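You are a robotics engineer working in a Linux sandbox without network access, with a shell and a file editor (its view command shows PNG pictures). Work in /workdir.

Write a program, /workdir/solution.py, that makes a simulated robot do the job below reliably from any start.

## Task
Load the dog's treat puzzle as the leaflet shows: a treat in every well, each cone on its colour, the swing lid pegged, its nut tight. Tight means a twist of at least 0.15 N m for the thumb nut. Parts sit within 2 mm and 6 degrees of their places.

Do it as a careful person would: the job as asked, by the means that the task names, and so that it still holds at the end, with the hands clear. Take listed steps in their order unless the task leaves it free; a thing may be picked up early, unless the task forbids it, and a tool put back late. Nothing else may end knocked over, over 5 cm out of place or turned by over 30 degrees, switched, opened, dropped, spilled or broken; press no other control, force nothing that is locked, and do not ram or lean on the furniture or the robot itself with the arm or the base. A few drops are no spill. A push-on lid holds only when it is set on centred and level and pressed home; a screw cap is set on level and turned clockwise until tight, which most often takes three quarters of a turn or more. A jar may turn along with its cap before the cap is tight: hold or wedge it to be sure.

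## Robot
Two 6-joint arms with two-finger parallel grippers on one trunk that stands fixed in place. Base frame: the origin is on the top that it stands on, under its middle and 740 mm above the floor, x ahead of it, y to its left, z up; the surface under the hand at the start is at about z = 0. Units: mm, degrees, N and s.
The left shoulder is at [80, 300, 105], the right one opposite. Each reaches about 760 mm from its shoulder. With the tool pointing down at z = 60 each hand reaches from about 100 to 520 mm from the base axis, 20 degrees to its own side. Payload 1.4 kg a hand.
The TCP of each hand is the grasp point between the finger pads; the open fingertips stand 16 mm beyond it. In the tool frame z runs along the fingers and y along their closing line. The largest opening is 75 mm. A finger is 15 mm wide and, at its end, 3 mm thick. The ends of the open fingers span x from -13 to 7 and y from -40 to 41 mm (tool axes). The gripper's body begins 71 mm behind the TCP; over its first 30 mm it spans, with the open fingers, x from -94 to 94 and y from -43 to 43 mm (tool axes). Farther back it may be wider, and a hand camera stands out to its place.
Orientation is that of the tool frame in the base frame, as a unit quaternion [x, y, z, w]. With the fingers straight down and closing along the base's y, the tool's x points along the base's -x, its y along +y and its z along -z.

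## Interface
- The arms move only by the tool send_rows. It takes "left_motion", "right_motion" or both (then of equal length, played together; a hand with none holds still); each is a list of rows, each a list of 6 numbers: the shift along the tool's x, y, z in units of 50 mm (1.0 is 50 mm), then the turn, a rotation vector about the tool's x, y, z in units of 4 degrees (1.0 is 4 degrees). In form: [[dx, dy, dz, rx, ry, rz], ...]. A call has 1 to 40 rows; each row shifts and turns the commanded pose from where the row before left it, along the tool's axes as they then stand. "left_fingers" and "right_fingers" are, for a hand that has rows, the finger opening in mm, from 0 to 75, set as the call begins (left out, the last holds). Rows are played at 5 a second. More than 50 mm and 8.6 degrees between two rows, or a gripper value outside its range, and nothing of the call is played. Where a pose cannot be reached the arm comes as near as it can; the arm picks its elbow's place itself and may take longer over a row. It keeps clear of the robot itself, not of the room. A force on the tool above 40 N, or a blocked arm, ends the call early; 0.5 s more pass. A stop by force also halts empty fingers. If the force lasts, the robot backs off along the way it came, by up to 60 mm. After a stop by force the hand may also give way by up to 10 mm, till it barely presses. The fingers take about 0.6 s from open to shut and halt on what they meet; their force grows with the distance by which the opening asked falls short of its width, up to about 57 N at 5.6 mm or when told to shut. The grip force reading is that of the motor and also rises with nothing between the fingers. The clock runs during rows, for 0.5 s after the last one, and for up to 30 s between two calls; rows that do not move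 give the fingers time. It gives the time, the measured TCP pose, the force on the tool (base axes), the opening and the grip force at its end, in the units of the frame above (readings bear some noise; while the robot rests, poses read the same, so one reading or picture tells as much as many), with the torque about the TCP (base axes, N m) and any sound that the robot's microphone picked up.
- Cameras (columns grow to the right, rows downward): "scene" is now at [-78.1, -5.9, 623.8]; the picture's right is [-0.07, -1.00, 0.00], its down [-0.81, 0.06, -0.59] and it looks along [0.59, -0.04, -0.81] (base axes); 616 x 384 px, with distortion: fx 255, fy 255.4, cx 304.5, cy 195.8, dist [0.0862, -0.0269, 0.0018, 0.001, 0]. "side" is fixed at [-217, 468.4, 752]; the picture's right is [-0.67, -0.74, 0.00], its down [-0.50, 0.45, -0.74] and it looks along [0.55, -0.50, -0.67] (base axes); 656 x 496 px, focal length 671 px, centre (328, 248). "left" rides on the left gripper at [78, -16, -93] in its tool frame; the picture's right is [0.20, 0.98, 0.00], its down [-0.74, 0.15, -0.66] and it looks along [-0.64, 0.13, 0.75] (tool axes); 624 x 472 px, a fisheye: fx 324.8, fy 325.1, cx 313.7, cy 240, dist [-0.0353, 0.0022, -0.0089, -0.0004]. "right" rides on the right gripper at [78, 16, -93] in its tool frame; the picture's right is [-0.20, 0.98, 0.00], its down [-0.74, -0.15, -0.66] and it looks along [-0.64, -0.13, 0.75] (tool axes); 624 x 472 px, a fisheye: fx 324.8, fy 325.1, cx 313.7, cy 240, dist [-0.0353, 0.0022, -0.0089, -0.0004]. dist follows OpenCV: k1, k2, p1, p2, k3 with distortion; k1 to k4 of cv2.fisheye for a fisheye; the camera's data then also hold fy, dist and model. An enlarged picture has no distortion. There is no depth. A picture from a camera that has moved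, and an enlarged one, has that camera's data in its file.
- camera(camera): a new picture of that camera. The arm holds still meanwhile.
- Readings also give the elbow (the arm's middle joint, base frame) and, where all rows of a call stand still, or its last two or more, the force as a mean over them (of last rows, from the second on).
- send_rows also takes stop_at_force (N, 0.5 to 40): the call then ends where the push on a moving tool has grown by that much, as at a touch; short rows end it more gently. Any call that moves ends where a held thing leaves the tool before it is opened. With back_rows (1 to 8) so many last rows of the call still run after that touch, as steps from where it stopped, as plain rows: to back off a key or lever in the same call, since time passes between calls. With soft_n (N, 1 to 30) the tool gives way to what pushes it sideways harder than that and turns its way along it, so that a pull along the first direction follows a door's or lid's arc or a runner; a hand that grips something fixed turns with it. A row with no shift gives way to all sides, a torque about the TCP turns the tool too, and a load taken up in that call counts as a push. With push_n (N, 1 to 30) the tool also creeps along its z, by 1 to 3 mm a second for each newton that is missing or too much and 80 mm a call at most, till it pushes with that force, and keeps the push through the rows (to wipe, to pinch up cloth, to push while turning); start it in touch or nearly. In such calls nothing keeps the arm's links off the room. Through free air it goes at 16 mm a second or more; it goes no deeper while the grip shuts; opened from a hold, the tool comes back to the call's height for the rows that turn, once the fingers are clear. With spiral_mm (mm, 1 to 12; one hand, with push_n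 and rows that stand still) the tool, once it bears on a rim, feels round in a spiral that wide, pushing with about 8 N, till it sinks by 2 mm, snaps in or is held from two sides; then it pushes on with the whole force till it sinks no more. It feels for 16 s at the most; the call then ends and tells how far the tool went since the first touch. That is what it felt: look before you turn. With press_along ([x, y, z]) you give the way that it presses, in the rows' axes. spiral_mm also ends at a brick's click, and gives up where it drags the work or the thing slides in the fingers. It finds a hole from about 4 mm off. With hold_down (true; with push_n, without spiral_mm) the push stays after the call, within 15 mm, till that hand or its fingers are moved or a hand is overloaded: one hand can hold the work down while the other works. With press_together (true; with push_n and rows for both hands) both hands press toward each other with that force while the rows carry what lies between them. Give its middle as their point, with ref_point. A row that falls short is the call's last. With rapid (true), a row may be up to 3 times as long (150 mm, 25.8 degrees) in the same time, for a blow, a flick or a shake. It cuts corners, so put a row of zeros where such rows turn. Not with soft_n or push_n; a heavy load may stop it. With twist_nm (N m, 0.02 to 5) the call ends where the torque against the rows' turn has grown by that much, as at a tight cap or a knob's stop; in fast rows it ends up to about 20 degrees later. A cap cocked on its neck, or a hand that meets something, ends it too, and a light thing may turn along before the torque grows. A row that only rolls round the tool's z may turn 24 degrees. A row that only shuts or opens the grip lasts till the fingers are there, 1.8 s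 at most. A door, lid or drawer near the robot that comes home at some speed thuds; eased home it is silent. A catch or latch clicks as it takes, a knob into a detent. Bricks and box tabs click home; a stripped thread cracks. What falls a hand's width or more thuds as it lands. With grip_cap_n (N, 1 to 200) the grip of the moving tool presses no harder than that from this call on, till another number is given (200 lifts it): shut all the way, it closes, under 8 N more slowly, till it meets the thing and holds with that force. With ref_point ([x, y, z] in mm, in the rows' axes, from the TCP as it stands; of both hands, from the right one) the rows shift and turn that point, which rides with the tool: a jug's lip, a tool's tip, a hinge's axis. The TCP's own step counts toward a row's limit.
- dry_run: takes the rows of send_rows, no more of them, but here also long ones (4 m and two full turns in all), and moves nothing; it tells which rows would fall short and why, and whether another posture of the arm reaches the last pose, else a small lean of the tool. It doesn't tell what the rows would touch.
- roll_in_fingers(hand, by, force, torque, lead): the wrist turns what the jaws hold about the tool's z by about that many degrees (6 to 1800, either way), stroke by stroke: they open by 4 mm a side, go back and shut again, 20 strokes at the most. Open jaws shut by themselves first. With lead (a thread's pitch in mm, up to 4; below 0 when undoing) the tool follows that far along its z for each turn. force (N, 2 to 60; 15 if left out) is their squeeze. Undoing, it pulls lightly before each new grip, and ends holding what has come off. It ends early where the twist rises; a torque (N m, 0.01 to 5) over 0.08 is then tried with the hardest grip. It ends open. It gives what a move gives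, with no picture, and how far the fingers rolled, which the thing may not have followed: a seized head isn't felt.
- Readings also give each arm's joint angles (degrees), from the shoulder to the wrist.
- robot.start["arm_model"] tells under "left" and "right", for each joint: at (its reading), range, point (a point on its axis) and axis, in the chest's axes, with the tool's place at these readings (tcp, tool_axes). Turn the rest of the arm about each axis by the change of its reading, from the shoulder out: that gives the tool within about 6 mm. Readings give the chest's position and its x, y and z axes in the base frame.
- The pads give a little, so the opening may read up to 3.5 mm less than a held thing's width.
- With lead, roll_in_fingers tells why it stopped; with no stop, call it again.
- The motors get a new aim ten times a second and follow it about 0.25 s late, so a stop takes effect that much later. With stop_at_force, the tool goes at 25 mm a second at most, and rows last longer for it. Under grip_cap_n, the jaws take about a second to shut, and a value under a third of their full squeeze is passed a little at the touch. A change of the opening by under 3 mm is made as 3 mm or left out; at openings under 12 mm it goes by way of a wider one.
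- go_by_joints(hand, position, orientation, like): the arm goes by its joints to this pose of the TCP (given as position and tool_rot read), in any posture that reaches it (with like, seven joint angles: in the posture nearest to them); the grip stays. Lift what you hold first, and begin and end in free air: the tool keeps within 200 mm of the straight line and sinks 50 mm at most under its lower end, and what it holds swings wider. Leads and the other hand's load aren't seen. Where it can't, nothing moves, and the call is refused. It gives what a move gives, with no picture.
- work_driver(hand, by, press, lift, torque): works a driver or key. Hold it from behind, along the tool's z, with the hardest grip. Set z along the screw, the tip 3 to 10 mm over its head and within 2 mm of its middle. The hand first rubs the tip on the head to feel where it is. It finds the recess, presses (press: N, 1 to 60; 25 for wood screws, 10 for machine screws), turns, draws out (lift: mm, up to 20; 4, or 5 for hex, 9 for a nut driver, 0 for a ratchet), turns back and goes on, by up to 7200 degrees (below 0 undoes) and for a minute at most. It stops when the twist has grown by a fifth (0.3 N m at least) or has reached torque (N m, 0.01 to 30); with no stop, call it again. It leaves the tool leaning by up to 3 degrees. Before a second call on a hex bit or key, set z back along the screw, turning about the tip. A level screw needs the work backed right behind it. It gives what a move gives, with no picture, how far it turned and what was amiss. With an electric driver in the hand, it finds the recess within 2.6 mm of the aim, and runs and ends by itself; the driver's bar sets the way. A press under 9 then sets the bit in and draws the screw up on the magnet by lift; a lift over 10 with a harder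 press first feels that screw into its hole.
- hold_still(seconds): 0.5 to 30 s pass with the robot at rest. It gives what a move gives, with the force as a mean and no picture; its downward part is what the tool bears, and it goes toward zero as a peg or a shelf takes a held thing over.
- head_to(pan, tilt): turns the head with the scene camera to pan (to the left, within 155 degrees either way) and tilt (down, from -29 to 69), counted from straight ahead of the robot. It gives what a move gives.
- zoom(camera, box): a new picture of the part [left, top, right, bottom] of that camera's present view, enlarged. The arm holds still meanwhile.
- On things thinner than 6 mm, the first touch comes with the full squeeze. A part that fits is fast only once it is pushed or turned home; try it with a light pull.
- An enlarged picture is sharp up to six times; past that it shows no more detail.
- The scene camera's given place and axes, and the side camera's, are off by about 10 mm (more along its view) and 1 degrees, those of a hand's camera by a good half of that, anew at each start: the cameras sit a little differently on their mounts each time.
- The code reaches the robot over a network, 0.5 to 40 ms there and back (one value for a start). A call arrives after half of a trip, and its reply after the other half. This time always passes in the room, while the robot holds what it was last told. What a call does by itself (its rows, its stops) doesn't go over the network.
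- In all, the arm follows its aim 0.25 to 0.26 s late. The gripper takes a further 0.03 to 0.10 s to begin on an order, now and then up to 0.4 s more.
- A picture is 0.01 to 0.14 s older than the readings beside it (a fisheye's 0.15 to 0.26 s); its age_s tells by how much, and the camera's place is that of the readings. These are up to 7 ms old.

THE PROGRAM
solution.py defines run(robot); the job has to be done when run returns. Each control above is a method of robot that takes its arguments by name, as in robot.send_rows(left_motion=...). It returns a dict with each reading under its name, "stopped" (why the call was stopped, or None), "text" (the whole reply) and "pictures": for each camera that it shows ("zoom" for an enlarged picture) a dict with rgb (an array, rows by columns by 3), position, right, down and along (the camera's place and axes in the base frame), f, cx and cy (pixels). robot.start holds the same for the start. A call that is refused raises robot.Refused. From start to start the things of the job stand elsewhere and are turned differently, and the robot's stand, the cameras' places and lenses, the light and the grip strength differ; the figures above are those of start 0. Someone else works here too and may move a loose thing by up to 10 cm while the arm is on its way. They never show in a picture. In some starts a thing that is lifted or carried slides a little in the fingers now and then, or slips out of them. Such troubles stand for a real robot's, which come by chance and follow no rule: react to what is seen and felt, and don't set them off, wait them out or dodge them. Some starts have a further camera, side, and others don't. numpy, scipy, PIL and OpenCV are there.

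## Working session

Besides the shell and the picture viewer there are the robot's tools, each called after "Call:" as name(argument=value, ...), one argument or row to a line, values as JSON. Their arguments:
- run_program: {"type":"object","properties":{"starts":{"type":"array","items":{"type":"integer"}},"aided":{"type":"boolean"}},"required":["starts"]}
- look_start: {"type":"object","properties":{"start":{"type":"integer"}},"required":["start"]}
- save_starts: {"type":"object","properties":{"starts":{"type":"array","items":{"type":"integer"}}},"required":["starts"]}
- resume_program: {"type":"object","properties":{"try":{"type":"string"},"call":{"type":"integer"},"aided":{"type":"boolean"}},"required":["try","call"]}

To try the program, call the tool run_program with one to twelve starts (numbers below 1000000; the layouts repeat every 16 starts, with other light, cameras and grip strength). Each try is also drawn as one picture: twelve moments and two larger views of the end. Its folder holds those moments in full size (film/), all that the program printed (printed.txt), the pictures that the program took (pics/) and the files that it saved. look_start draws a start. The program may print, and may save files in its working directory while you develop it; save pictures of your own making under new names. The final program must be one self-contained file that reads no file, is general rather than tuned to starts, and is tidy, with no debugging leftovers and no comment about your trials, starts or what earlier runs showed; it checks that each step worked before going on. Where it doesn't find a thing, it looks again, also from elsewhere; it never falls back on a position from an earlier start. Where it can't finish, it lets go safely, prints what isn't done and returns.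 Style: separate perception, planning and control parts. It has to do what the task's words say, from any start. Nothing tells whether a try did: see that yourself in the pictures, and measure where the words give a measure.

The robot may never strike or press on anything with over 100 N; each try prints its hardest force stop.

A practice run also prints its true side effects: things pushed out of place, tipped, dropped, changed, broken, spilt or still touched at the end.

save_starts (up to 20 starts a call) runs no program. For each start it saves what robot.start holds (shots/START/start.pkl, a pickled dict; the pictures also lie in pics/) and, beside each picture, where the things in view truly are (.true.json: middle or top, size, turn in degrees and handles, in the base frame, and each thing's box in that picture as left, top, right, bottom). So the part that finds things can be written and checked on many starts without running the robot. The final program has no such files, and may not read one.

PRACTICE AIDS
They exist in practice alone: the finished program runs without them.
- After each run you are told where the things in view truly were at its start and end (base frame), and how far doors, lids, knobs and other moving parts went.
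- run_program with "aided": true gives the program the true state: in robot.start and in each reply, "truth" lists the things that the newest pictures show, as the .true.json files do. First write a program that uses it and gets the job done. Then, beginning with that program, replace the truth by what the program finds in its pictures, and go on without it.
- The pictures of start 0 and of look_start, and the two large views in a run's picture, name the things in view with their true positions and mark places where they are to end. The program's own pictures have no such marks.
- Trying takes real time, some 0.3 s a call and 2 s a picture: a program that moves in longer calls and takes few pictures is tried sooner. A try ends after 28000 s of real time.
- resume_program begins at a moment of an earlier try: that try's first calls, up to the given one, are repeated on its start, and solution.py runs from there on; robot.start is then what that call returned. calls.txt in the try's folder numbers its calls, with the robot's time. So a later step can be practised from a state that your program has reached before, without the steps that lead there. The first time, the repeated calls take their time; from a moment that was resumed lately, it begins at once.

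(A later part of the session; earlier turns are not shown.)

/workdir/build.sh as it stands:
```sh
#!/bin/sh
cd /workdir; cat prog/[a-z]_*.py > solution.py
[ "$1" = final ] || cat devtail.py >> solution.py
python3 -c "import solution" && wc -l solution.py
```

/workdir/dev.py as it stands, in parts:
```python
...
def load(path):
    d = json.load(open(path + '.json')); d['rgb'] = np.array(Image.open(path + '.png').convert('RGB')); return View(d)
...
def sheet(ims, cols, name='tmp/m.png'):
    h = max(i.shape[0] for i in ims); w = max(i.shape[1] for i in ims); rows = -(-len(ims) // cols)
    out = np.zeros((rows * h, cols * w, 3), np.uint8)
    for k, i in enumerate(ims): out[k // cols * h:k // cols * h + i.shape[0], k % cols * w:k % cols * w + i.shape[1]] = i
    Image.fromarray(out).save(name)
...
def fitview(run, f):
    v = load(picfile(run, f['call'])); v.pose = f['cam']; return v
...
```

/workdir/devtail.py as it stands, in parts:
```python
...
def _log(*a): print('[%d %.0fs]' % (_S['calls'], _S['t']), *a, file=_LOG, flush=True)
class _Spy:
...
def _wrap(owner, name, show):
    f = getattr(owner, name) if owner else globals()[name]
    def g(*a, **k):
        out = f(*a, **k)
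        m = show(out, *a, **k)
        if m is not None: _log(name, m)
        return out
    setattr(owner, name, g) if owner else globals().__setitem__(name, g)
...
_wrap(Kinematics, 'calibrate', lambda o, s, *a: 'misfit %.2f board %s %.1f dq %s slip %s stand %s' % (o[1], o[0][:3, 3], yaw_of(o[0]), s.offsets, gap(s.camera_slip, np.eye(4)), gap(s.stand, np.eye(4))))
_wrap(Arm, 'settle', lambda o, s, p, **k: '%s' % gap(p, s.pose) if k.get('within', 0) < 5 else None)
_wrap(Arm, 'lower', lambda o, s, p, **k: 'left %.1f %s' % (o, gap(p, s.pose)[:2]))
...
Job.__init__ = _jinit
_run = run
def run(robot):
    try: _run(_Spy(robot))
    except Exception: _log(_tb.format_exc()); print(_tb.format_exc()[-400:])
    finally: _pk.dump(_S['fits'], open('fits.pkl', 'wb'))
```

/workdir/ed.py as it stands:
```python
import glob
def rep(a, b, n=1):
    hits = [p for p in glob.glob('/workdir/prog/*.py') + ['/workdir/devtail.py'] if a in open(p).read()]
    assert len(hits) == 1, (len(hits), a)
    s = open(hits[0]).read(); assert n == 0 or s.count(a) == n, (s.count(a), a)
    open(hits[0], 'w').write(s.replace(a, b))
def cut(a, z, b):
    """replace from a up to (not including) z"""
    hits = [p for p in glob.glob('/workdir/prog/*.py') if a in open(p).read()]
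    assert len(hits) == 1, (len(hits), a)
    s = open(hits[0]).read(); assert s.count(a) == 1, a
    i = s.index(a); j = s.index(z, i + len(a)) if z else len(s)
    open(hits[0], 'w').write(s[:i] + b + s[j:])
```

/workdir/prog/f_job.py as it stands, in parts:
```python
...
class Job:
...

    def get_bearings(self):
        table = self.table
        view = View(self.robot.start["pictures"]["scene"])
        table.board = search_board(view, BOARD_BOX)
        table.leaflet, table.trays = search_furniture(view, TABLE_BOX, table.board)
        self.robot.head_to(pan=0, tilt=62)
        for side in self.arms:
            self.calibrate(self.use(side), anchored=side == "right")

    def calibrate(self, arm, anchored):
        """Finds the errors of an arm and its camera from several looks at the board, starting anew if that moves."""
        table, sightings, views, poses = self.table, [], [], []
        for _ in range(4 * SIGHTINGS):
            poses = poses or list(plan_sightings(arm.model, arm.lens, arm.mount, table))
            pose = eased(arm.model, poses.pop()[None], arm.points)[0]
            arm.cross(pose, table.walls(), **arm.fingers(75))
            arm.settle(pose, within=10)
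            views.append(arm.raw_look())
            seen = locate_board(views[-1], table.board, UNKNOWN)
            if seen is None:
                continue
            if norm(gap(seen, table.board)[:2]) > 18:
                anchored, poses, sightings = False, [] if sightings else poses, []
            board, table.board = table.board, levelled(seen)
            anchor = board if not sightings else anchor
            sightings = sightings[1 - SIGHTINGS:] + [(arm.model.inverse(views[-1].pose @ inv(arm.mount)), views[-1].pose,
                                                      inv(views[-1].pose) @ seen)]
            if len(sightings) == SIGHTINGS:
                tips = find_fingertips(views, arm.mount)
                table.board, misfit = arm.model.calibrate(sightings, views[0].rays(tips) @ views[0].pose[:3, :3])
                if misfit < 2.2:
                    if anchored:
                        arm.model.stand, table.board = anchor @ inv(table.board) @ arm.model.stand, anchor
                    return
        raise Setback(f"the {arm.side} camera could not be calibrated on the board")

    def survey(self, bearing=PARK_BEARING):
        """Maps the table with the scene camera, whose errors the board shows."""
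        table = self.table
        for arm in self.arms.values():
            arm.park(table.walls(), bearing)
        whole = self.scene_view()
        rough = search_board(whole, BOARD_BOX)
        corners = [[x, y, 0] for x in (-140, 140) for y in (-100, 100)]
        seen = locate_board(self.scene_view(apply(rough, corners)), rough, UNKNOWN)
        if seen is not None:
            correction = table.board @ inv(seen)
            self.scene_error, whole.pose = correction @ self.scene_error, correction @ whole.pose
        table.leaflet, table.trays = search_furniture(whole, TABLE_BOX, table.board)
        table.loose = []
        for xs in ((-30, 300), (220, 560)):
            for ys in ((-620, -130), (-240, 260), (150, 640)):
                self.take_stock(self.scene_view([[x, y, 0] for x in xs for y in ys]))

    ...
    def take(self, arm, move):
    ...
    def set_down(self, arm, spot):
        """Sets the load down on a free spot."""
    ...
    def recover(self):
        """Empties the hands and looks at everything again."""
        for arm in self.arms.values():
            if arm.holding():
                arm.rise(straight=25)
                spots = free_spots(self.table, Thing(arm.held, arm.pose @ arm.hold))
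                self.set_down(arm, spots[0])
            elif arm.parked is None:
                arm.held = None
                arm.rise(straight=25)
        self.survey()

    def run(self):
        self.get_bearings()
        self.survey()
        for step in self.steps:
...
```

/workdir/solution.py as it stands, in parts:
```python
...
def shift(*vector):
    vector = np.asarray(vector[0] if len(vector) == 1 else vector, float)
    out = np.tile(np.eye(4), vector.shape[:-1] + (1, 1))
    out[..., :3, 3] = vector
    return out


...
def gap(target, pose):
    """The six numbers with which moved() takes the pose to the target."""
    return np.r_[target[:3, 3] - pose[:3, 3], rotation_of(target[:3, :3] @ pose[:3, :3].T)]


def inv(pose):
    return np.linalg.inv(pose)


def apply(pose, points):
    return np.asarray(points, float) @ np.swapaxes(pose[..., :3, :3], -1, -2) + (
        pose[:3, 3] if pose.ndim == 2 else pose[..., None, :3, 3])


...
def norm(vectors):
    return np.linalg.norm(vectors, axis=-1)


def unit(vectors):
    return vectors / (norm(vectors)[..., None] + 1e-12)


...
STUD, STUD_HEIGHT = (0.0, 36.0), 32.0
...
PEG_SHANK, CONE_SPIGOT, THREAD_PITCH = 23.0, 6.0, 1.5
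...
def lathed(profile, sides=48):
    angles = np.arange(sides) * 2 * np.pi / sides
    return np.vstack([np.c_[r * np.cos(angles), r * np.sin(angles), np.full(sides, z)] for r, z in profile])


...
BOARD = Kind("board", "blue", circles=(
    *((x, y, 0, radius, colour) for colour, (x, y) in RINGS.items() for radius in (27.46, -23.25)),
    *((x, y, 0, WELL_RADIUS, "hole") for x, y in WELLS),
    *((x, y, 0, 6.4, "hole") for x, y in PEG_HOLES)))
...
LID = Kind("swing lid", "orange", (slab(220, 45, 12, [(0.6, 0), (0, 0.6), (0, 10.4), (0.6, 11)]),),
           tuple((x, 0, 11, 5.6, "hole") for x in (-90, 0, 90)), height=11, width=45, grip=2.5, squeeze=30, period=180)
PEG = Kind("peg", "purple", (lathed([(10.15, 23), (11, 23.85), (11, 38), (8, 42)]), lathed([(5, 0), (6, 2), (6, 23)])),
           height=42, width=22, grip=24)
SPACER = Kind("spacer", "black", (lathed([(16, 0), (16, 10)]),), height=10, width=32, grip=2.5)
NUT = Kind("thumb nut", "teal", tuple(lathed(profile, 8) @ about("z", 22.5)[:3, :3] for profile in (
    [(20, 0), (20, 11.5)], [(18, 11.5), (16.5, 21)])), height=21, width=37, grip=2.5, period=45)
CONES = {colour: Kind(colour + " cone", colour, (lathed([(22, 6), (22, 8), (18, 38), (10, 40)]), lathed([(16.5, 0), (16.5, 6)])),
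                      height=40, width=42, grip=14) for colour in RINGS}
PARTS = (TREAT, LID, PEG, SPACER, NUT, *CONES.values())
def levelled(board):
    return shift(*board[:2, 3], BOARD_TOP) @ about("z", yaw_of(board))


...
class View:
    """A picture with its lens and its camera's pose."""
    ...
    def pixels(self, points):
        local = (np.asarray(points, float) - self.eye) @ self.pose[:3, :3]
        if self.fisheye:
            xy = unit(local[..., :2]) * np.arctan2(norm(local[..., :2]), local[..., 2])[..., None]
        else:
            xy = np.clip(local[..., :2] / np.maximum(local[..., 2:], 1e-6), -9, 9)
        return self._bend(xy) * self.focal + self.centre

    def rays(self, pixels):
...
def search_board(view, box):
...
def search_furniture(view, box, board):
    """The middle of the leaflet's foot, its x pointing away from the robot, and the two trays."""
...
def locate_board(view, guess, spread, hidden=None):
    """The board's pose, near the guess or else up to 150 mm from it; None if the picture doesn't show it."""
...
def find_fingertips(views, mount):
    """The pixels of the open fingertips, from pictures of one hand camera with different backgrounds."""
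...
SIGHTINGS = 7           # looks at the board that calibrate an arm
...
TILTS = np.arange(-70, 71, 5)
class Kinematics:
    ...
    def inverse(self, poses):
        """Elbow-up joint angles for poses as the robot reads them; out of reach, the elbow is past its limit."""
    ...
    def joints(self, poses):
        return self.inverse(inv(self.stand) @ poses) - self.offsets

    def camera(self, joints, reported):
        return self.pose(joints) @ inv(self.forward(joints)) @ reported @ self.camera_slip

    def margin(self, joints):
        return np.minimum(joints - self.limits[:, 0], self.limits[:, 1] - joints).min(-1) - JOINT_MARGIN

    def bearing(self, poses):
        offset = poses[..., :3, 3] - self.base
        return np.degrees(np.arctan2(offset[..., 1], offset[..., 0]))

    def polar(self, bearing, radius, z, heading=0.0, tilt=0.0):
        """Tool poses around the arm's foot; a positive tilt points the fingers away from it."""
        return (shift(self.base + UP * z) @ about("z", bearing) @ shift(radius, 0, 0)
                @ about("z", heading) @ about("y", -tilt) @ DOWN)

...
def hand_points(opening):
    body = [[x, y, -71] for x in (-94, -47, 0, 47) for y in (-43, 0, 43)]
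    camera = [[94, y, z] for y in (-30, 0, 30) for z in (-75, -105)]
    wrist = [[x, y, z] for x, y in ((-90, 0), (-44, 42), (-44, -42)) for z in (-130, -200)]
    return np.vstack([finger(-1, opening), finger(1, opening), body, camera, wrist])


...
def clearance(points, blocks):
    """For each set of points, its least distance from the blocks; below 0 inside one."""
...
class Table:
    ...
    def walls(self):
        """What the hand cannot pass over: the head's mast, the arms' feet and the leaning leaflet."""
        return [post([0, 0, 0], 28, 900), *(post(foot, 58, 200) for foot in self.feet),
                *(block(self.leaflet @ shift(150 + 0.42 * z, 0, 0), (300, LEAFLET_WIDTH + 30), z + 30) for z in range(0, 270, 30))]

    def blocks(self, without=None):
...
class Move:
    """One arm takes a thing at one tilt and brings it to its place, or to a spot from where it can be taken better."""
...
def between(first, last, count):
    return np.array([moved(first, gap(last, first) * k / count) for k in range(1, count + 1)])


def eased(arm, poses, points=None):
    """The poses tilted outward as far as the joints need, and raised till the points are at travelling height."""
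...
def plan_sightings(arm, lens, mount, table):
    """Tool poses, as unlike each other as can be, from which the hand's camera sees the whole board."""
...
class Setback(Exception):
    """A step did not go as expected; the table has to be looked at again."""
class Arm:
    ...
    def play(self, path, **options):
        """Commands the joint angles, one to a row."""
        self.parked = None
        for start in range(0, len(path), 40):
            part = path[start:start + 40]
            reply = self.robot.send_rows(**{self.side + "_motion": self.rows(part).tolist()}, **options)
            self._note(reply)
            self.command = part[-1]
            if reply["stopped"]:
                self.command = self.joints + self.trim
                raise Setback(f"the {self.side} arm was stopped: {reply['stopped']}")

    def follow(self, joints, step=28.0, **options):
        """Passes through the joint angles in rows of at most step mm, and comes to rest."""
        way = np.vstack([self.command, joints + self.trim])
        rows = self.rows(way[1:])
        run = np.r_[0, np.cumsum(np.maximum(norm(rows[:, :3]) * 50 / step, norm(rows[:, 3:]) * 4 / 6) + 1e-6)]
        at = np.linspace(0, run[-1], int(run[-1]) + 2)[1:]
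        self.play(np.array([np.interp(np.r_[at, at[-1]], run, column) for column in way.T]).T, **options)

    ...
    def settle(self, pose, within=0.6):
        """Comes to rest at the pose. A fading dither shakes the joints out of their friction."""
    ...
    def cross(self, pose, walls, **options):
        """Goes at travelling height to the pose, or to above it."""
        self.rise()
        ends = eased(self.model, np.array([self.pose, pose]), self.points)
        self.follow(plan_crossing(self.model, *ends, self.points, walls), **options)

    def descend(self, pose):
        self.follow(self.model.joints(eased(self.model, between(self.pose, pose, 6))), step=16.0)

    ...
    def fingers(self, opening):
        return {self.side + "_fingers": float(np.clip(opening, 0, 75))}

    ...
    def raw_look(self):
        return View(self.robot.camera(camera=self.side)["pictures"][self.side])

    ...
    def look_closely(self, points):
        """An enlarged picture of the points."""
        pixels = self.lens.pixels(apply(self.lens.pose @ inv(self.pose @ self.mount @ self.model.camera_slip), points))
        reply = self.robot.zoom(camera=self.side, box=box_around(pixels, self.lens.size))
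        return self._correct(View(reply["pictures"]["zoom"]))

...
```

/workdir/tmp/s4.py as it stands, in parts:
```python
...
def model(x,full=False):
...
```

```bash
cd /workdir && cat > tmp/p1.py <<'E'
from ed import *
rep('''            if reply["stopped"]:
                self.command = self.joints + self.trim
                raise Setback(f"the {self.side} arm was stopped: {reply['stopped']}")
''','''            if reply["stopped"] or "out of reach" in reply["text"]:
                self.command = self.joints
                raise Setback(f"the {self.side} arm was stopped: {reply['stopped'] or 'out of reach'}")
''')
cut('''    def get_bearings(self):''','''    def survey(self''','''    def get_bearings(self):
        table = self.table
        view = View(self.robot.start["pictures"]["scene"])
        table.board = search_board(view, BOARD_BOX)
        table.leaflet, table.trays = search_furniture(view, TABLE_BOX, table.board)
        self.robot.head_to(pan=0, tilt=62)
        self.calibrate(self.use("right"))
        anchor = table.board
        arm = self.use("left")
        self.calibrate(arm)
        arm.model.stand, table.board = anchor @ inv(table.board) @ arm.model.stand, anchor

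    def calibrate(self, arm):
        """Finds the errors of an arm and its camera from the latest looks at the board, once these agree."""
        table, sightings, views, poses = self.table, [], [], []
        for _ in range(4 * SIGHTINGS):
            poses = poses or list(plan_sightings(arm.model, arm.lens, arm.mount, table))
            pose = eased(arm.model, poses.pop()[None], arm.points)[0]
            arm.cross(pose, table.walls(), **arm.fingers(75))
            arm.settle(pose, within=10)
            view = arm.raw_look()
            views.append(view)
            seen = locate_board(view, table.board, UNKNOWN)
            if seen is None:
                continue
            if norm(gap(seen, table.board)[:2]) > 45:
                poses, sightings = [], []
            table.board = levelled(seen)
            sightings.append((arm.model.inverse(view.pose @ inv(arm.mount)), view.pose, inv(view.pose) @ seen))
            if len(sightings) >= SIGHTINGS:
                tip_rays = view.rays(find_fingertips(views, arm.mount)) @ view.pose[:3, :3]
                board, misfit = arm.model.calibrate(sightings[-SIGHTINGS:], tip_rays)
                if misfit < 2:
                    table.board = board
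                    return
        raise Setback(f"the {arm.side} camera could not be calibrated on the board")

''')
E
PYTHONPATH=. python3 tmp/p1.py
cat > exp/e7.py <<'E'

def _run(robot):
    import pickle
    job = Job(robot); job.get_bearings(); job.survey(); T = job.table; out = []
    def keep(name, v, pose, arm):
        out.append(dict(name=name, call=v.call, cam=v.pose, pose=pose, tool=arm.pose, width=arm.width))
        pickle.dump(out, open('views.pkl', 'wb'))
    def orbit(arm, name, pose, pts, views):
        m = arm.model
        for h, t in views:
            R = m.polar(m.bearing(pose), 0, 0, h, t); R[:3, 3] = 0
            axis = R[:3, :3] @ unit(np.array([-0.64, 0, 0.75])); eye = apply(pose, pts.mean(0)) - 190 * axis
            P = shift(eye - apply(R, arm.mount[:3, 3])) @ R
            if m.margin(m.joints(P)) < 0 or clearance(apply(P, hand_points(75)), T.blocks()) < 10 or apply(P, hand_points(75))[:, 2].min() < 15:
                _log('skip', name, h, t); continue
            arm.cross(P, T.walls(), **arm.fingers(75)); arm.descend(P); arm.settle(P, 10)
            keep(name, arm.look_closely(apply(pose, pts)), pose, arm)
    V = [(0, 30), (0, 0), (55, 20), (-55, 20), (70, -15), (-70, -15)]
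    arm = job.use('right')
    for kind in (PEG, SPACER, NUT, LID):
        th = [t for t in T.loose if t.kind is kind][0]
        pts = kind.points if kind is not LID else np.array([[65, -25, 0], [112, 25, 11], [65, 25, 0], [112, -25, 11]])
        orbit(arm, kind.name, th.pose, pts, V)
    orbit(arm, 'stud', T.board @ shift(*STUD, 0), lathed([(8, 0), (8, 32)]), V)
    orbit(arm, 'corner', T.board @ shift(-100, 50, 0), lathed([(35, 0), (35, -30)]), V)
    for kind, side in ((PEG, 'right'), (NUT, 'right'), (CONES['green'], 'left')):
        arm = job.use(side)
        th = [t for t in T.loose if t.kind is kind][0]
        if side == 'left': orbit(arm, kind.name, th.pose, kind.points, V)
        try:
            pose0 = th.pose
            job.take(arm, Move(0, side, th, None, (TILTS - 30) ** 2 * 1.0))
            g = arm.pose
            keep('held ' + kind.name, arm.look_closely(apply(arm.pose @ arm.hold, kind.points)), arm.pose @ arm.hold, arm)
            if kind is not PEG:
                P = arm.model.polar(arm.model.bearing(T.board), 330, 330, 0, 95)
                arm.follow(arm.model.joints(between(arm.pose, P, 14)))
                other = job.arms['left' if side == 'right' else 'right']
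                for cam in ('side', 'scene'):
                    if cam in robot.start['pictures']:
                        v = View(robot.camera(camera=cam)['pictures'][cam]); c = v.pixels(arm.pose[:3, 3]); robot.zoom(camera=cam, box=[int(e) for e in np.r_[c - 45, c + 45]])
                arm.follow(arm.model.joints(between(arm.pose, g, 14)))
            tool = pose0 @ inv(arm.hold) if kind is not PEG else None
            if tool is None: tool = g
            job.set_down(arm, job.table.board @ shift(-90, 36, -PEG_SHANK + 4) if kind is PEG else pose0)
        except Setback: pass
E
./build.sh >/dev/null; cat exp/e7.py >> solution.py
```

```text
(no output)
```

Call:
run_program(
  starts=[0],
)

```text
start 0: the program ran to its end; ended at 117 s after 57 calls; force stops 0; side effects: none; picture: runs/013_start0/film.png
truly, at the start (base frame, mm): puzzle board middle [373.0, -61.0, 33.0], turned 75.0 degrees; round dog treat middle [276.0, 318.0, 12.0], turned -85.0 degrees; round dog treat middle [176.0, 90.0, 8.0], turned 75.0 degrees; round dog treat middle [258.0, 191.0, 12.0], turned 173.0 degrees; round dog treat middle [347.0, 158.0, 12.0], turned -3.0 degrees; round dog treat middle [353.0, 327.0, 12.0], turned 6.0 degrees; red hiding cone middle [412.0, 329.0, 24.0], turned -85.0 degrees; yellow hiding cone middle [367.0, 262.0, 24.0], turned -87.0 degrees; green hiding cone middle [444.0, 267.0, 24.0], turned -180.0 degrees; swing lid middle [404.0, -368.0, 10.0], turned -96.0 degrees; spacer ring middle [343.0, -281.0, 9.0], turned -96.0 degrees; locking peg middle [297.0, -377.0, 25.0], turned -96.0 degrees; locking peg middle [290.0, -438.0, 25.0], turned -96.0 degrees; thumb nut middle [263.0, -272.0, 15.0], turned 110.0 degrees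; treat puzzle parts tray middle [357.0, 244.0, 6.0], turned -85.0 degrees; treat puzzle parts tray middle [344.0, -362.0, 9.0], turned -96.0 degrees
truly, at the end (base frame, mm): puzzle board middle [373.0, -61.0, 33.0], turned 75.0 degrees; round dog treat middle [276.0, 318.0, 12.0], turned -85.0 degrees; round dog treat middle [176.0, 90.0, 8.0], turned 75.0 degrees; round dog treat middle [258.0, 191.0, 12.0], turned 173.0 degrees; round dog treat middle [347.0, 158.0, 12.0], turned -3.0 degrees; round dog treat middle [353.0, 327.0, 12.0], turned 6.0 degrees; red hiding cone middle [412.0, 329.0, 24.0], turned -85.0 degrees; yellow hiding cone middle [367.0, 262.0, 24.0], turned -87.0 degrees; green hiding cone middle [444.0, 267.0, 24.0], turned -180.0 degrees; swing lid middle [404.0, -368.0, 10.0], turned -96.0 degrees; spacer ring middle [343.0, -281.0, 9.0], turned -96.0 degrees; locking peg middle [297.0, -377.0, 25.0], turned -96.0 degrees; locking peg middle [290.0, -438.0, 25.0], turned -96.0 degrees; thumb nut middle [263.0, -272.0, 15.0], turned 110.0 degrees; treat puzzle parts tray middle [344.0, -362.0, 9.0], turned -96.0 degrees; teal t-shirt middle [184.0, 546.0, 46.0], its own corners (two of the hem, then the upper outer ends) [[141.0, 448.0, 2.0], [160.0, 480.0, 1.0], [224.0, 450.0, 30.0], [209.0, 450.0, 4.0]], the middle of its top edge [205.0, 605.0, 79.0], 13% lying open
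 th.pose, pts, V)
    ~~~~~^^^^^^^^^^^^^^^^^^^^^^^^^^^^^^^^^
  File "solution.py", line 1464, in orbit
    arm.cross(P, T.walls(), **arm.fingers(75)); arm.descend(P); arm.settle(P, 10)
                                                                ~~~~~~~~~~^^^^^^^
  File "solution.py", line 1418, in g
    m = show(out, *a, **k)
TypeError: <lambda>() takes 3 positional arguments but 4 were given
```

```bash
cd /workdir && cat > tmp/p2.py <<'E'
from ed import *
rep("_wrap(Arm, 'settle', lambda o, s, p, **k: '%s' % gap(p, s.pose) if k.get('within', 0) < 5 else None)",
    "_wrap(Arm, 'settle', lambda o, s, p, within=0: '%s' % gap(p, s.pose) if within < 5 else None)")
rep('''_run = run
def run(robot):
    try: _run(_Spy(robot))
''','''import io as _io, base64 as _b64, zlib as _zl
_KINDS = {k.name: k for k in PARTS + (BOARD,)}
class _Out(_pk.Pickler):
    def persistent_id(s, o):
        if isinstance(o, Kind): return ('kind', o.name)
        if isinstance(o, _Spy): return ('robot', 0)
        if isinstance(o, np.ndarray) and o.size > 100000: return ('big', o.shape)
        if isinstance(o, type) and globals().get(o.__name__) is o and o.__module__ == Job.__module__: return ('class', o.__name__)
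def _save(job):
    b = _io.BytesIO(); _Out(b).dump((job, _S['calls'])); open('ck_%d.pkl' % _S['calls'], 'wb').write(b.getvalue())
def _restore(robot, data):
    class In(_pk.Unpickler):
        def persistent_load(s, p): return _KINDS[p[1]] if p[0] == 'kind' else robot if p[0] == 'robot' else globals()[p[1]] if p[0] == 'class' else np.zeros(p[1], np.float32)
    job, _S['calls'] = In(_io.BytesIO(data)).load(); _S['job'] = job
    return job
_adv = Job.advance
def _advance(s, *a, **k): _save(s); return _adv(s, *a, **k)
Job.advance = _advance
_RESUME = None
_run = run
def _resumed(robot, job): job.work()
def run(robot):
    robot = _Spy(robot)
    try: _resumed(robot, _restore(robot, _zl.decompress(_b64.b64decode(_RESUME)))) if _RESUME else _run(robot)
''')
rep('''        self.survey()
        for step in self.steps:''','''        self.survey()
        self.work()

    def work(self):
        for step in self.steps:''')
E
PYTHONPATH=. python3 tmp/p2.py
cat > build.sh <<'E'
#!/bin/sh
# build.sh [final] | build.sh [experiment.py or -] [checkpoint]
cd /workdir; cat prog/[a-z]_*.py > solution.py
if [ "$1" != final ]; then
  cat devtail.py >> solution.py
  [ -f "$1" ] && cat "$1" >> solution.py
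  [ -n "$2" ] && python3 -c "import sys,zlib,base64; print('_RESUME =', base64.b64encode(zlib.compress(open('$2','rb').read())))" >> solution.py
fi
(cd tmp; PYTHONPATH=.. python3 -B -c "import solution") && wc -l solution.py
E
sed -i 's/job.survey(); T = job.table; out = \[\]/job.survey(); _save(job); T = job.table; out = []/' exp/e7.py
./build.sh exp/e7.py; cat runs/013_start0/trace.txt | cut -c1-250 | head -22
```

```text
[5 12s] locate_board  q=0.95/484 [ 9.8 -9.5  9.2  2.1 -5.   2.8]
[8 18s] locate_board  q=0.86/435 [-8.6 -4.8 -5.3  1.  -5.   0.2]
[11 24s] locate_board  q=0.94/479 [ 5.4 20.2 -2.3  4.  -4.5 -0.8]
[14 30s] locate_board  q=0.83/421 [ 1.1 -8.   0.   2.4 -5.4  0.2]
[17 36s] locate_board  q=0.91/460 [-13.6   9.9   1.2   4.7  -3.8   0.3]
[20 43s] locate_board  q=0.87/441 [ 22.7 -13.   -4.    1.   -5.8  -0.8]
[23 50s] locate_board  q=0.96/488 [-12.4  11.    8.9   2.7  -5.1   0.1]
[23 50s] calibrate misfit 0.78 board [352.3 -57.   33. ] 74.9 dq [-0.2 -0.  -1.1  6.1 -1.4  0. ] slip [  0.2   4.6 -12.6   0.4   0.5  -0. ] stand [ -0.   -0.  -10.7  -0.4   0.2   0. ]
[27 66s] locate_board  q=0.79/402 [17.2 -3.1 -4.2  0.9  0.2 -4.3]
[30 72s] locate_board  q=0.47/237 [  0.8 -10.4  -2.6  -0.1   0.3  -0. ]
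[33 77s] locate_board  q=0.67/339 [15.3  5.3  2.5  1.3 -0.4  0.5]
[36 83s] locate_board  q=0.95/483 [-7.2  2.9 -2.4  0.9 -0.7 -0.1]
[39 88s] locate_board  q=0.80/405 [-5.3  4.6 -5.2  0.5 -0.7 -0. ]
[42 94s] locate_board  q=0.75/381 [ -6.3 -16.4  -6.8   1.    0.9  -0.4]
[45 100s] locate_board  q=0.93/474 [ 3.4 -0.7 -0.6 -0.5 -0.4  0.2]
[45 100s] calibrate misfit 0.62 board [374.7 -66.4  33. ] 74.6 dq [ 0.2  0.6 -0.1 -0.8 -0.5  3.7] slip [-2.8  1.9 -4.7  0.2  0.3 -0.3] stand [ 0.   0.  -1.8  0.1 -0.6  0. ]
[48 108s] locate_board  q=1.00/507 [-1.8  0.1  5.4  0.8 -0.5  2.9]
[54 108s] survey peg(278,-372|0.0) peg(270,-434|0.0) thumb nut(248,-271|0.0) treat(238,195|0.0) treat(155,94|0.0) treat(255,323|0.0) swing lid(385,-366|0.0) spacer(323,-278|0.0) treat(327,162|0.0) treat(333,332|0.0) red cone(390,333|0.0) yellow cone(
[54 108s] skip peg 0 30
[57 117s] Traceback (most recent call last):
  File "solution.py", line 1446, in run
    try: _run(_Spy(robot))Traceback (most recent call last):
  File "<string>", line 1, in <module>
    import solution
  File "/workdir/solution.py", line 5, in <module>
    import cv2
ModuleNotFoundError: No module named 'cv2'
```

Call:
run_program(
  starts=[0],
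)

```text
start 0: the program ran to its end; ended at 491 s after 268 calls; force stops 0; side effects: none; picture: runs/014_start0/film.png
truly, at the start (base frame, mm): puzzle board middle [373.0, -61.0, 33.0], turned 75.0 degrees; round dog treat middle [276.0, 318.0, 12.0], turned -85.0 degrees; round dog treat middle [176.0, 90.0, 8.0], turned 75.0 degrees; round dog treat middle [258.0, 191.0, 12.0], turned 173.0 degrees; round dog treat middle [347.0, 158.0, 12.0], turned -3.0 degrees; round dog treat middle [353.0, 327.0, 12.0], turned 6.0 degrees; red hiding cone middle [412.0, 329.0, 24.0], turned -85.0 degrees; yellow hiding cone middle [367.0, 262.0, 24.0], turned -87.0 degrees; green hiding cone middle [444.0, 267.0, 24.0], turned -180.0 degrees; swing lid middle [404.0, -368.0, 10.0], turned -96.0 degrees; spacer ring middle [343.0, -281.0, 9.0], turned -96.0 degrees; locking peg middle [297.0, -377.0, 25.0], turned -96.0 degrees; locking peg middle [290.0, -438.0, 25.0], turned -96.0 degrees; thumb nut middle [263.0, -272.0, 15.0], turned 110.0 degrees; treat puzzle parts tray middle [357.0, 244.0, 6.0], turned -85.0 degrees; treat puzzle parts tray middle [344.0, -362.0, 9.0], turned -96.0 degrees
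truly, at the end (base frame, mm): puzzle board middle [373.0, -61.0, 33.0], turned 75.0 degrees; round dog treat middle [276.0, 318.0, 12.0], turned -85.0 degrees; round dog treat middle [176.0, 90.0, 8.0], turned 75.0 degrees; round dog treat middle [258.0, 191.0, 12.0], turned 173.0 degrees; round dog treat middle [347.0, 158.0, 12.0], turned -3.0 degrees; round dog treat middle [353.0, 327.0, 12.0], turned 6.0 degrees; red hiding cone middle [413.0, 329.0, 24.0], turned -86.0 degrees; yellow hiding cone middle [367.0, 262.0, 24.0], turned -87.0 degrees; green hiding cone middle [446.0, 265.0, 24.0], turned -179.0 degrees; swing lid middle [404.0, -368.0, 10.0], turned -96.0 degrees; spacer ring middle [343.0, -281.0, 9.0], turned -96.0 degrees; locking peg middle [315.0, -138.0, 35.0], turned -33.0 degrees; locking peg middle [290.0, -438.0, 25.0], turned -95.0 degrees; thumb nut middle [262.0, -271.0, 15.0], turned 111.0 degrees; treat puzzle parts tray middle [357.0, 244.0, 6.0], turned -85.0 degrees; treat puzzle parts tray middle [344.0, -362.0, 9.0], turned -96.0 degrees
```

```bash
cd /workdir; echo $PYTHONPATH; sed -i 's/PYTHONPATH=\.\. /PYTHONPATH=..:$PYTHONPATH /' build.sh; grep "skip\|SETB\|grip\|lower\|locate_part" runs/014_start0/trace.txt | cut -c1-150 | tr '\n' ';' | cut -c1-2500; cat > tmp/s5.py <<'E'
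exec(open('dev.py').read())
run='runs/014_start0'
V=pickle.load(open(run+'/views.pkl','rb')); ims=[]
for f in V:
    v=fitview(run,f); im=np.clip(255*(v.image/255)**.75,0,255).astype(np.uint8); s=250/max(im.shape[:2]); im=cv2.resize(im,None,fx=s,fy=s,interpolation=cv2.INTER_AREA)
    cv2.putText(im,'%d %s'%(f['call'],f['name']),(4,14),0,.45,(255,255,0),1); ims.append(im)
print(len(ims), v.size)
sheet(ims,7)
E
python3 tmp/s5.py
```

```text
[54 109s] skip peg 0 30;[58 119s] skip peg 55 20;[73 149s] skip spacer 0 30;[83 167s] skip spacer -55 20;[93 186s] skip thumb nut 0 30;[93 186s] skip thumb nut 0 0;[93 186s] skip thumb nut 55 20;[108 219s] skip swing lid 0 30;[193 385s] locate_part peg  q=1.00/130 [-0.9 -5.6  0.1 -1.1  0.9  8.8] at [ 276.2 -377.     4.1];[198 391s] locate_part peg  q=0.98/127 [-1.1 -0.4  0.3  0.6  2.4 -1.3] at [ 275.1 -377.5    4.4];[200 394s] lower left -0.5 [-0.4  0.8];[202 397s] grip width 20.8 hold [-15.4  -0.   38.1] tilt 29 q [-47.  11. 121.  60.  68.  58.];[211 410s] lower left 0.9 [0.1 0.2];[216 416s] locate_part thumb nut  q=0.88/115 [-5.  -1.1 -5.6 -2.1  0.7 -1.2] at [ 242.4 -272.4   -1.6];[221 423s] locate_part thumb nut  q=0.95/123 [-1.3 -0.3 -0.7 -0.3  0.7  0.2] at [ 241.2 -272.7   -2.4];[224 427s] lower left 9.3 [-1.2  0.5];[224 427s] SETBACK the fingers met something beside the thumb nut;[226 432s] skip green cone 0 30;[230 440s] skip green cone 55 20;[230 440s] skip green cone -55 20;[235 449s] skip green cone -70 -15;[238 451s] locate_part green cone  q=0.76/99 [-0.4  3.3  4.  -1.1  0.8 13.1] at [421.6 273.7   8. ];[246 457s] locate_part green cone  q=0.78/102 [ -0.   -0.5   5.1   4.1   1.1 101.2] at [421.6 273.2  13.2];[249 461s] lower left 0.2 [-0.9 -0.2];[251 464s] grip width 41.1 hold [-11.1   0.   29.8] tilt 30 q [-12.  37.  84.  70.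  62.  70.];[265 487s] lower left 10.9 [-1.3 -0.2];
32 [624 624]
```

View /workdir/tmp/m.png

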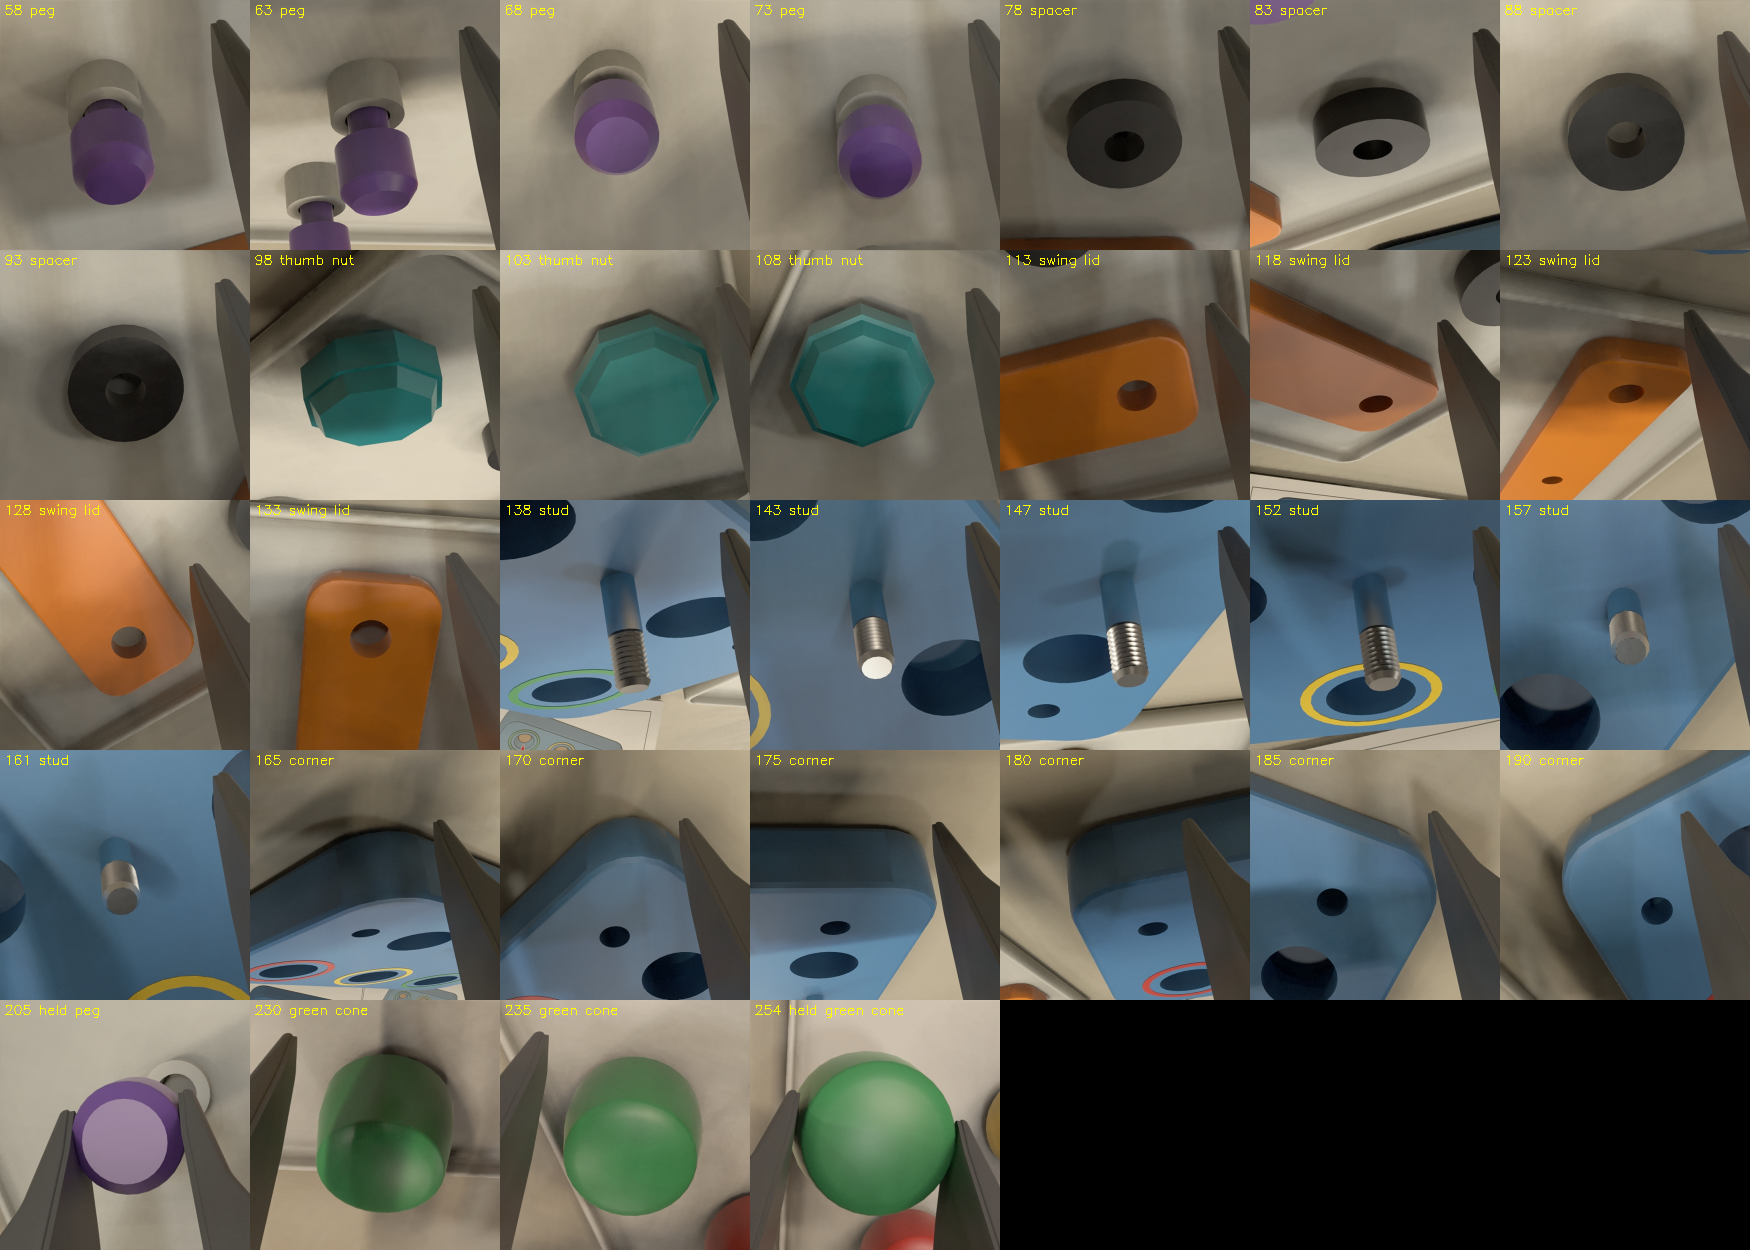

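```bash
cd /workdir && cat > tmp/s5.py <<'E'
exec(open('dev.py').read())
run='runs/014_start0'
V=pickle.load(open(run+'/views.pkl','rb')); ims=[]
for f in V:
    if f['call'] not in (63,98,103,230,152,175): continue
    v=fitview(run,f); im=np.clip(255*(v.image/255)**.6,0,255).astype(np.uint8)[40:-40,40:-40]; ims.append(im)
sheet(ims,3)
E
python3 tmp/s5.py; python3 - <<'E'
import json
for t in json.load(open('/workdir/shots/0/pics/000_scene.true.json')) if isinstance(json.load(open('/workdir/shots/0/pics/000_scene.true.json')),list) else json.load(open('/workdir/shots/0/pics/000_scene.true.json')).get('things'): print({k:v for k,v in t.items() if k!='box'})
E
```

```text
{'name': 'puzzle board', 'centre': [373.0, -61.0, 33.0], 'size': [244.0, 156.0, 65.0], 'yaw': 75.0, 'tilt': 0, 'foot_top_z': [0.0, 65.0]}
{'name': 'round dog treat', 'centre': [276.0, 318.0, 12.0], 'size': [25.0, 25.0, 15.0], 'yaw': -85.0, 'tilt': 0, 'foot_top_z': [4.0, 19.0]}
{'name': 'round dog treat', 'centre': [176.0, 90.0, 8.0], 'size': [25.0, 25.0, 15.0], 'yaw': 75.0, 'tilt': 0, 'foot_top_z': [0.0, 15.0]}
{'name': 'round dog treat', 'centre': [258.0, 191.0, 12.0], 'size': [25.0, 25.0, 15.0], 'yaw': 173.0, 'tilt': 0, 'foot_top_z': [4.0, 19.0]}
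{'name': 'round dog treat', 'centre': [347.0, 158.0, 12.0], 'size': [25.0, 25.0, 15.0], 'yaw': -3.0, 'tilt': 0, 'foot_top_z': [4.0, 19.0]}
{'name': 'round dog treat', 'centre': [353.0, 327.0, 12.0], 'size': [25.0, 25.0, 15.0], 'yaw': 6.0, 'tilt': 0, 'foot_top_z': [4.0, 19.0]}
{'name': 'red hiding cone', 'centre': [412.0, 329.0, 24.0], 'size': [44.0, 44.0, 40.0], 'yaw': -85.0, 'tilt': 0, 'foot_top_z': [4.0, 44.0]}
{'name': 'yellow hiding cone', 'centre': [367.0, 262.0, 24.0], 'size': [44.0, 44.0, 40.0], 'yaw': -87.0, 'tilt': 0, 'foot_top_z': [4.0, 44.0]}
{'name': 'green hiding cone', 'centre': [444.0, 267.0, 24.0], 'size': [44.0, 44.0, 40.0], 'yaw': -180.0, 'tilt': 0, 'foot_top_z': [4.0, 44.0]}
{'name': 'swing lid', 'centre': [404.0, -368.0, 10.0], 'size': [220.0, 45.0, 11.0], 'yaw': -96.0, 'tilt': 0, 'foot_top_z': [4.0, 15.0]}
{'name': 'spacer ring', 'centre': [343.0, -281.0, 9.0], 'size': [32.0, 32.0, 10.0], 'yaw': -96.0, 'tilt': 0, 'foot_top_z': [4.0, 14.0]}
{'name': 'locking peg', 'centre': [297.0, -377.0, 25.0], 'size': [22.0, 22.0, 42.0], 'yaw': -96.0, 'tilt': 0, 'foot_top_z': [4.0, 46.0]}
{'name': 'locking peg', 'centre': [290.0, -438.0, 25.0], 'size': [22.0, 22.0, 42.0], 'yaw': -96.0, 'tilt': 0, 'foot_top_z': [4.0, 46.0]}
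{'name': 'thumb nut', 'centre': [263.0, -272.0, 15.0], 'size': [40.0, 40.0, 21.0], 'yaw': 110.0, 'tilt': 0, 'foot_top_z': [4.0, 25.0]}
{'name': 'treat puzzle parts tray', 'centre': [357.0, 244.0, 6.0], 'size': [260.0, 240.0, 12.0], 'yaw': -85.0, 'tilt': 0, 'foot_top_z': [0.0, 12.0]}
{'name': 'treat puzzle parts tray', 'centre': [344.0, -362.0, 9.0], 'size': [260.0, 240.0, 18.0], 'yaw': -96.0, 'tilt': 0, 'foot_top_z': [0.0, 18.0]}
```

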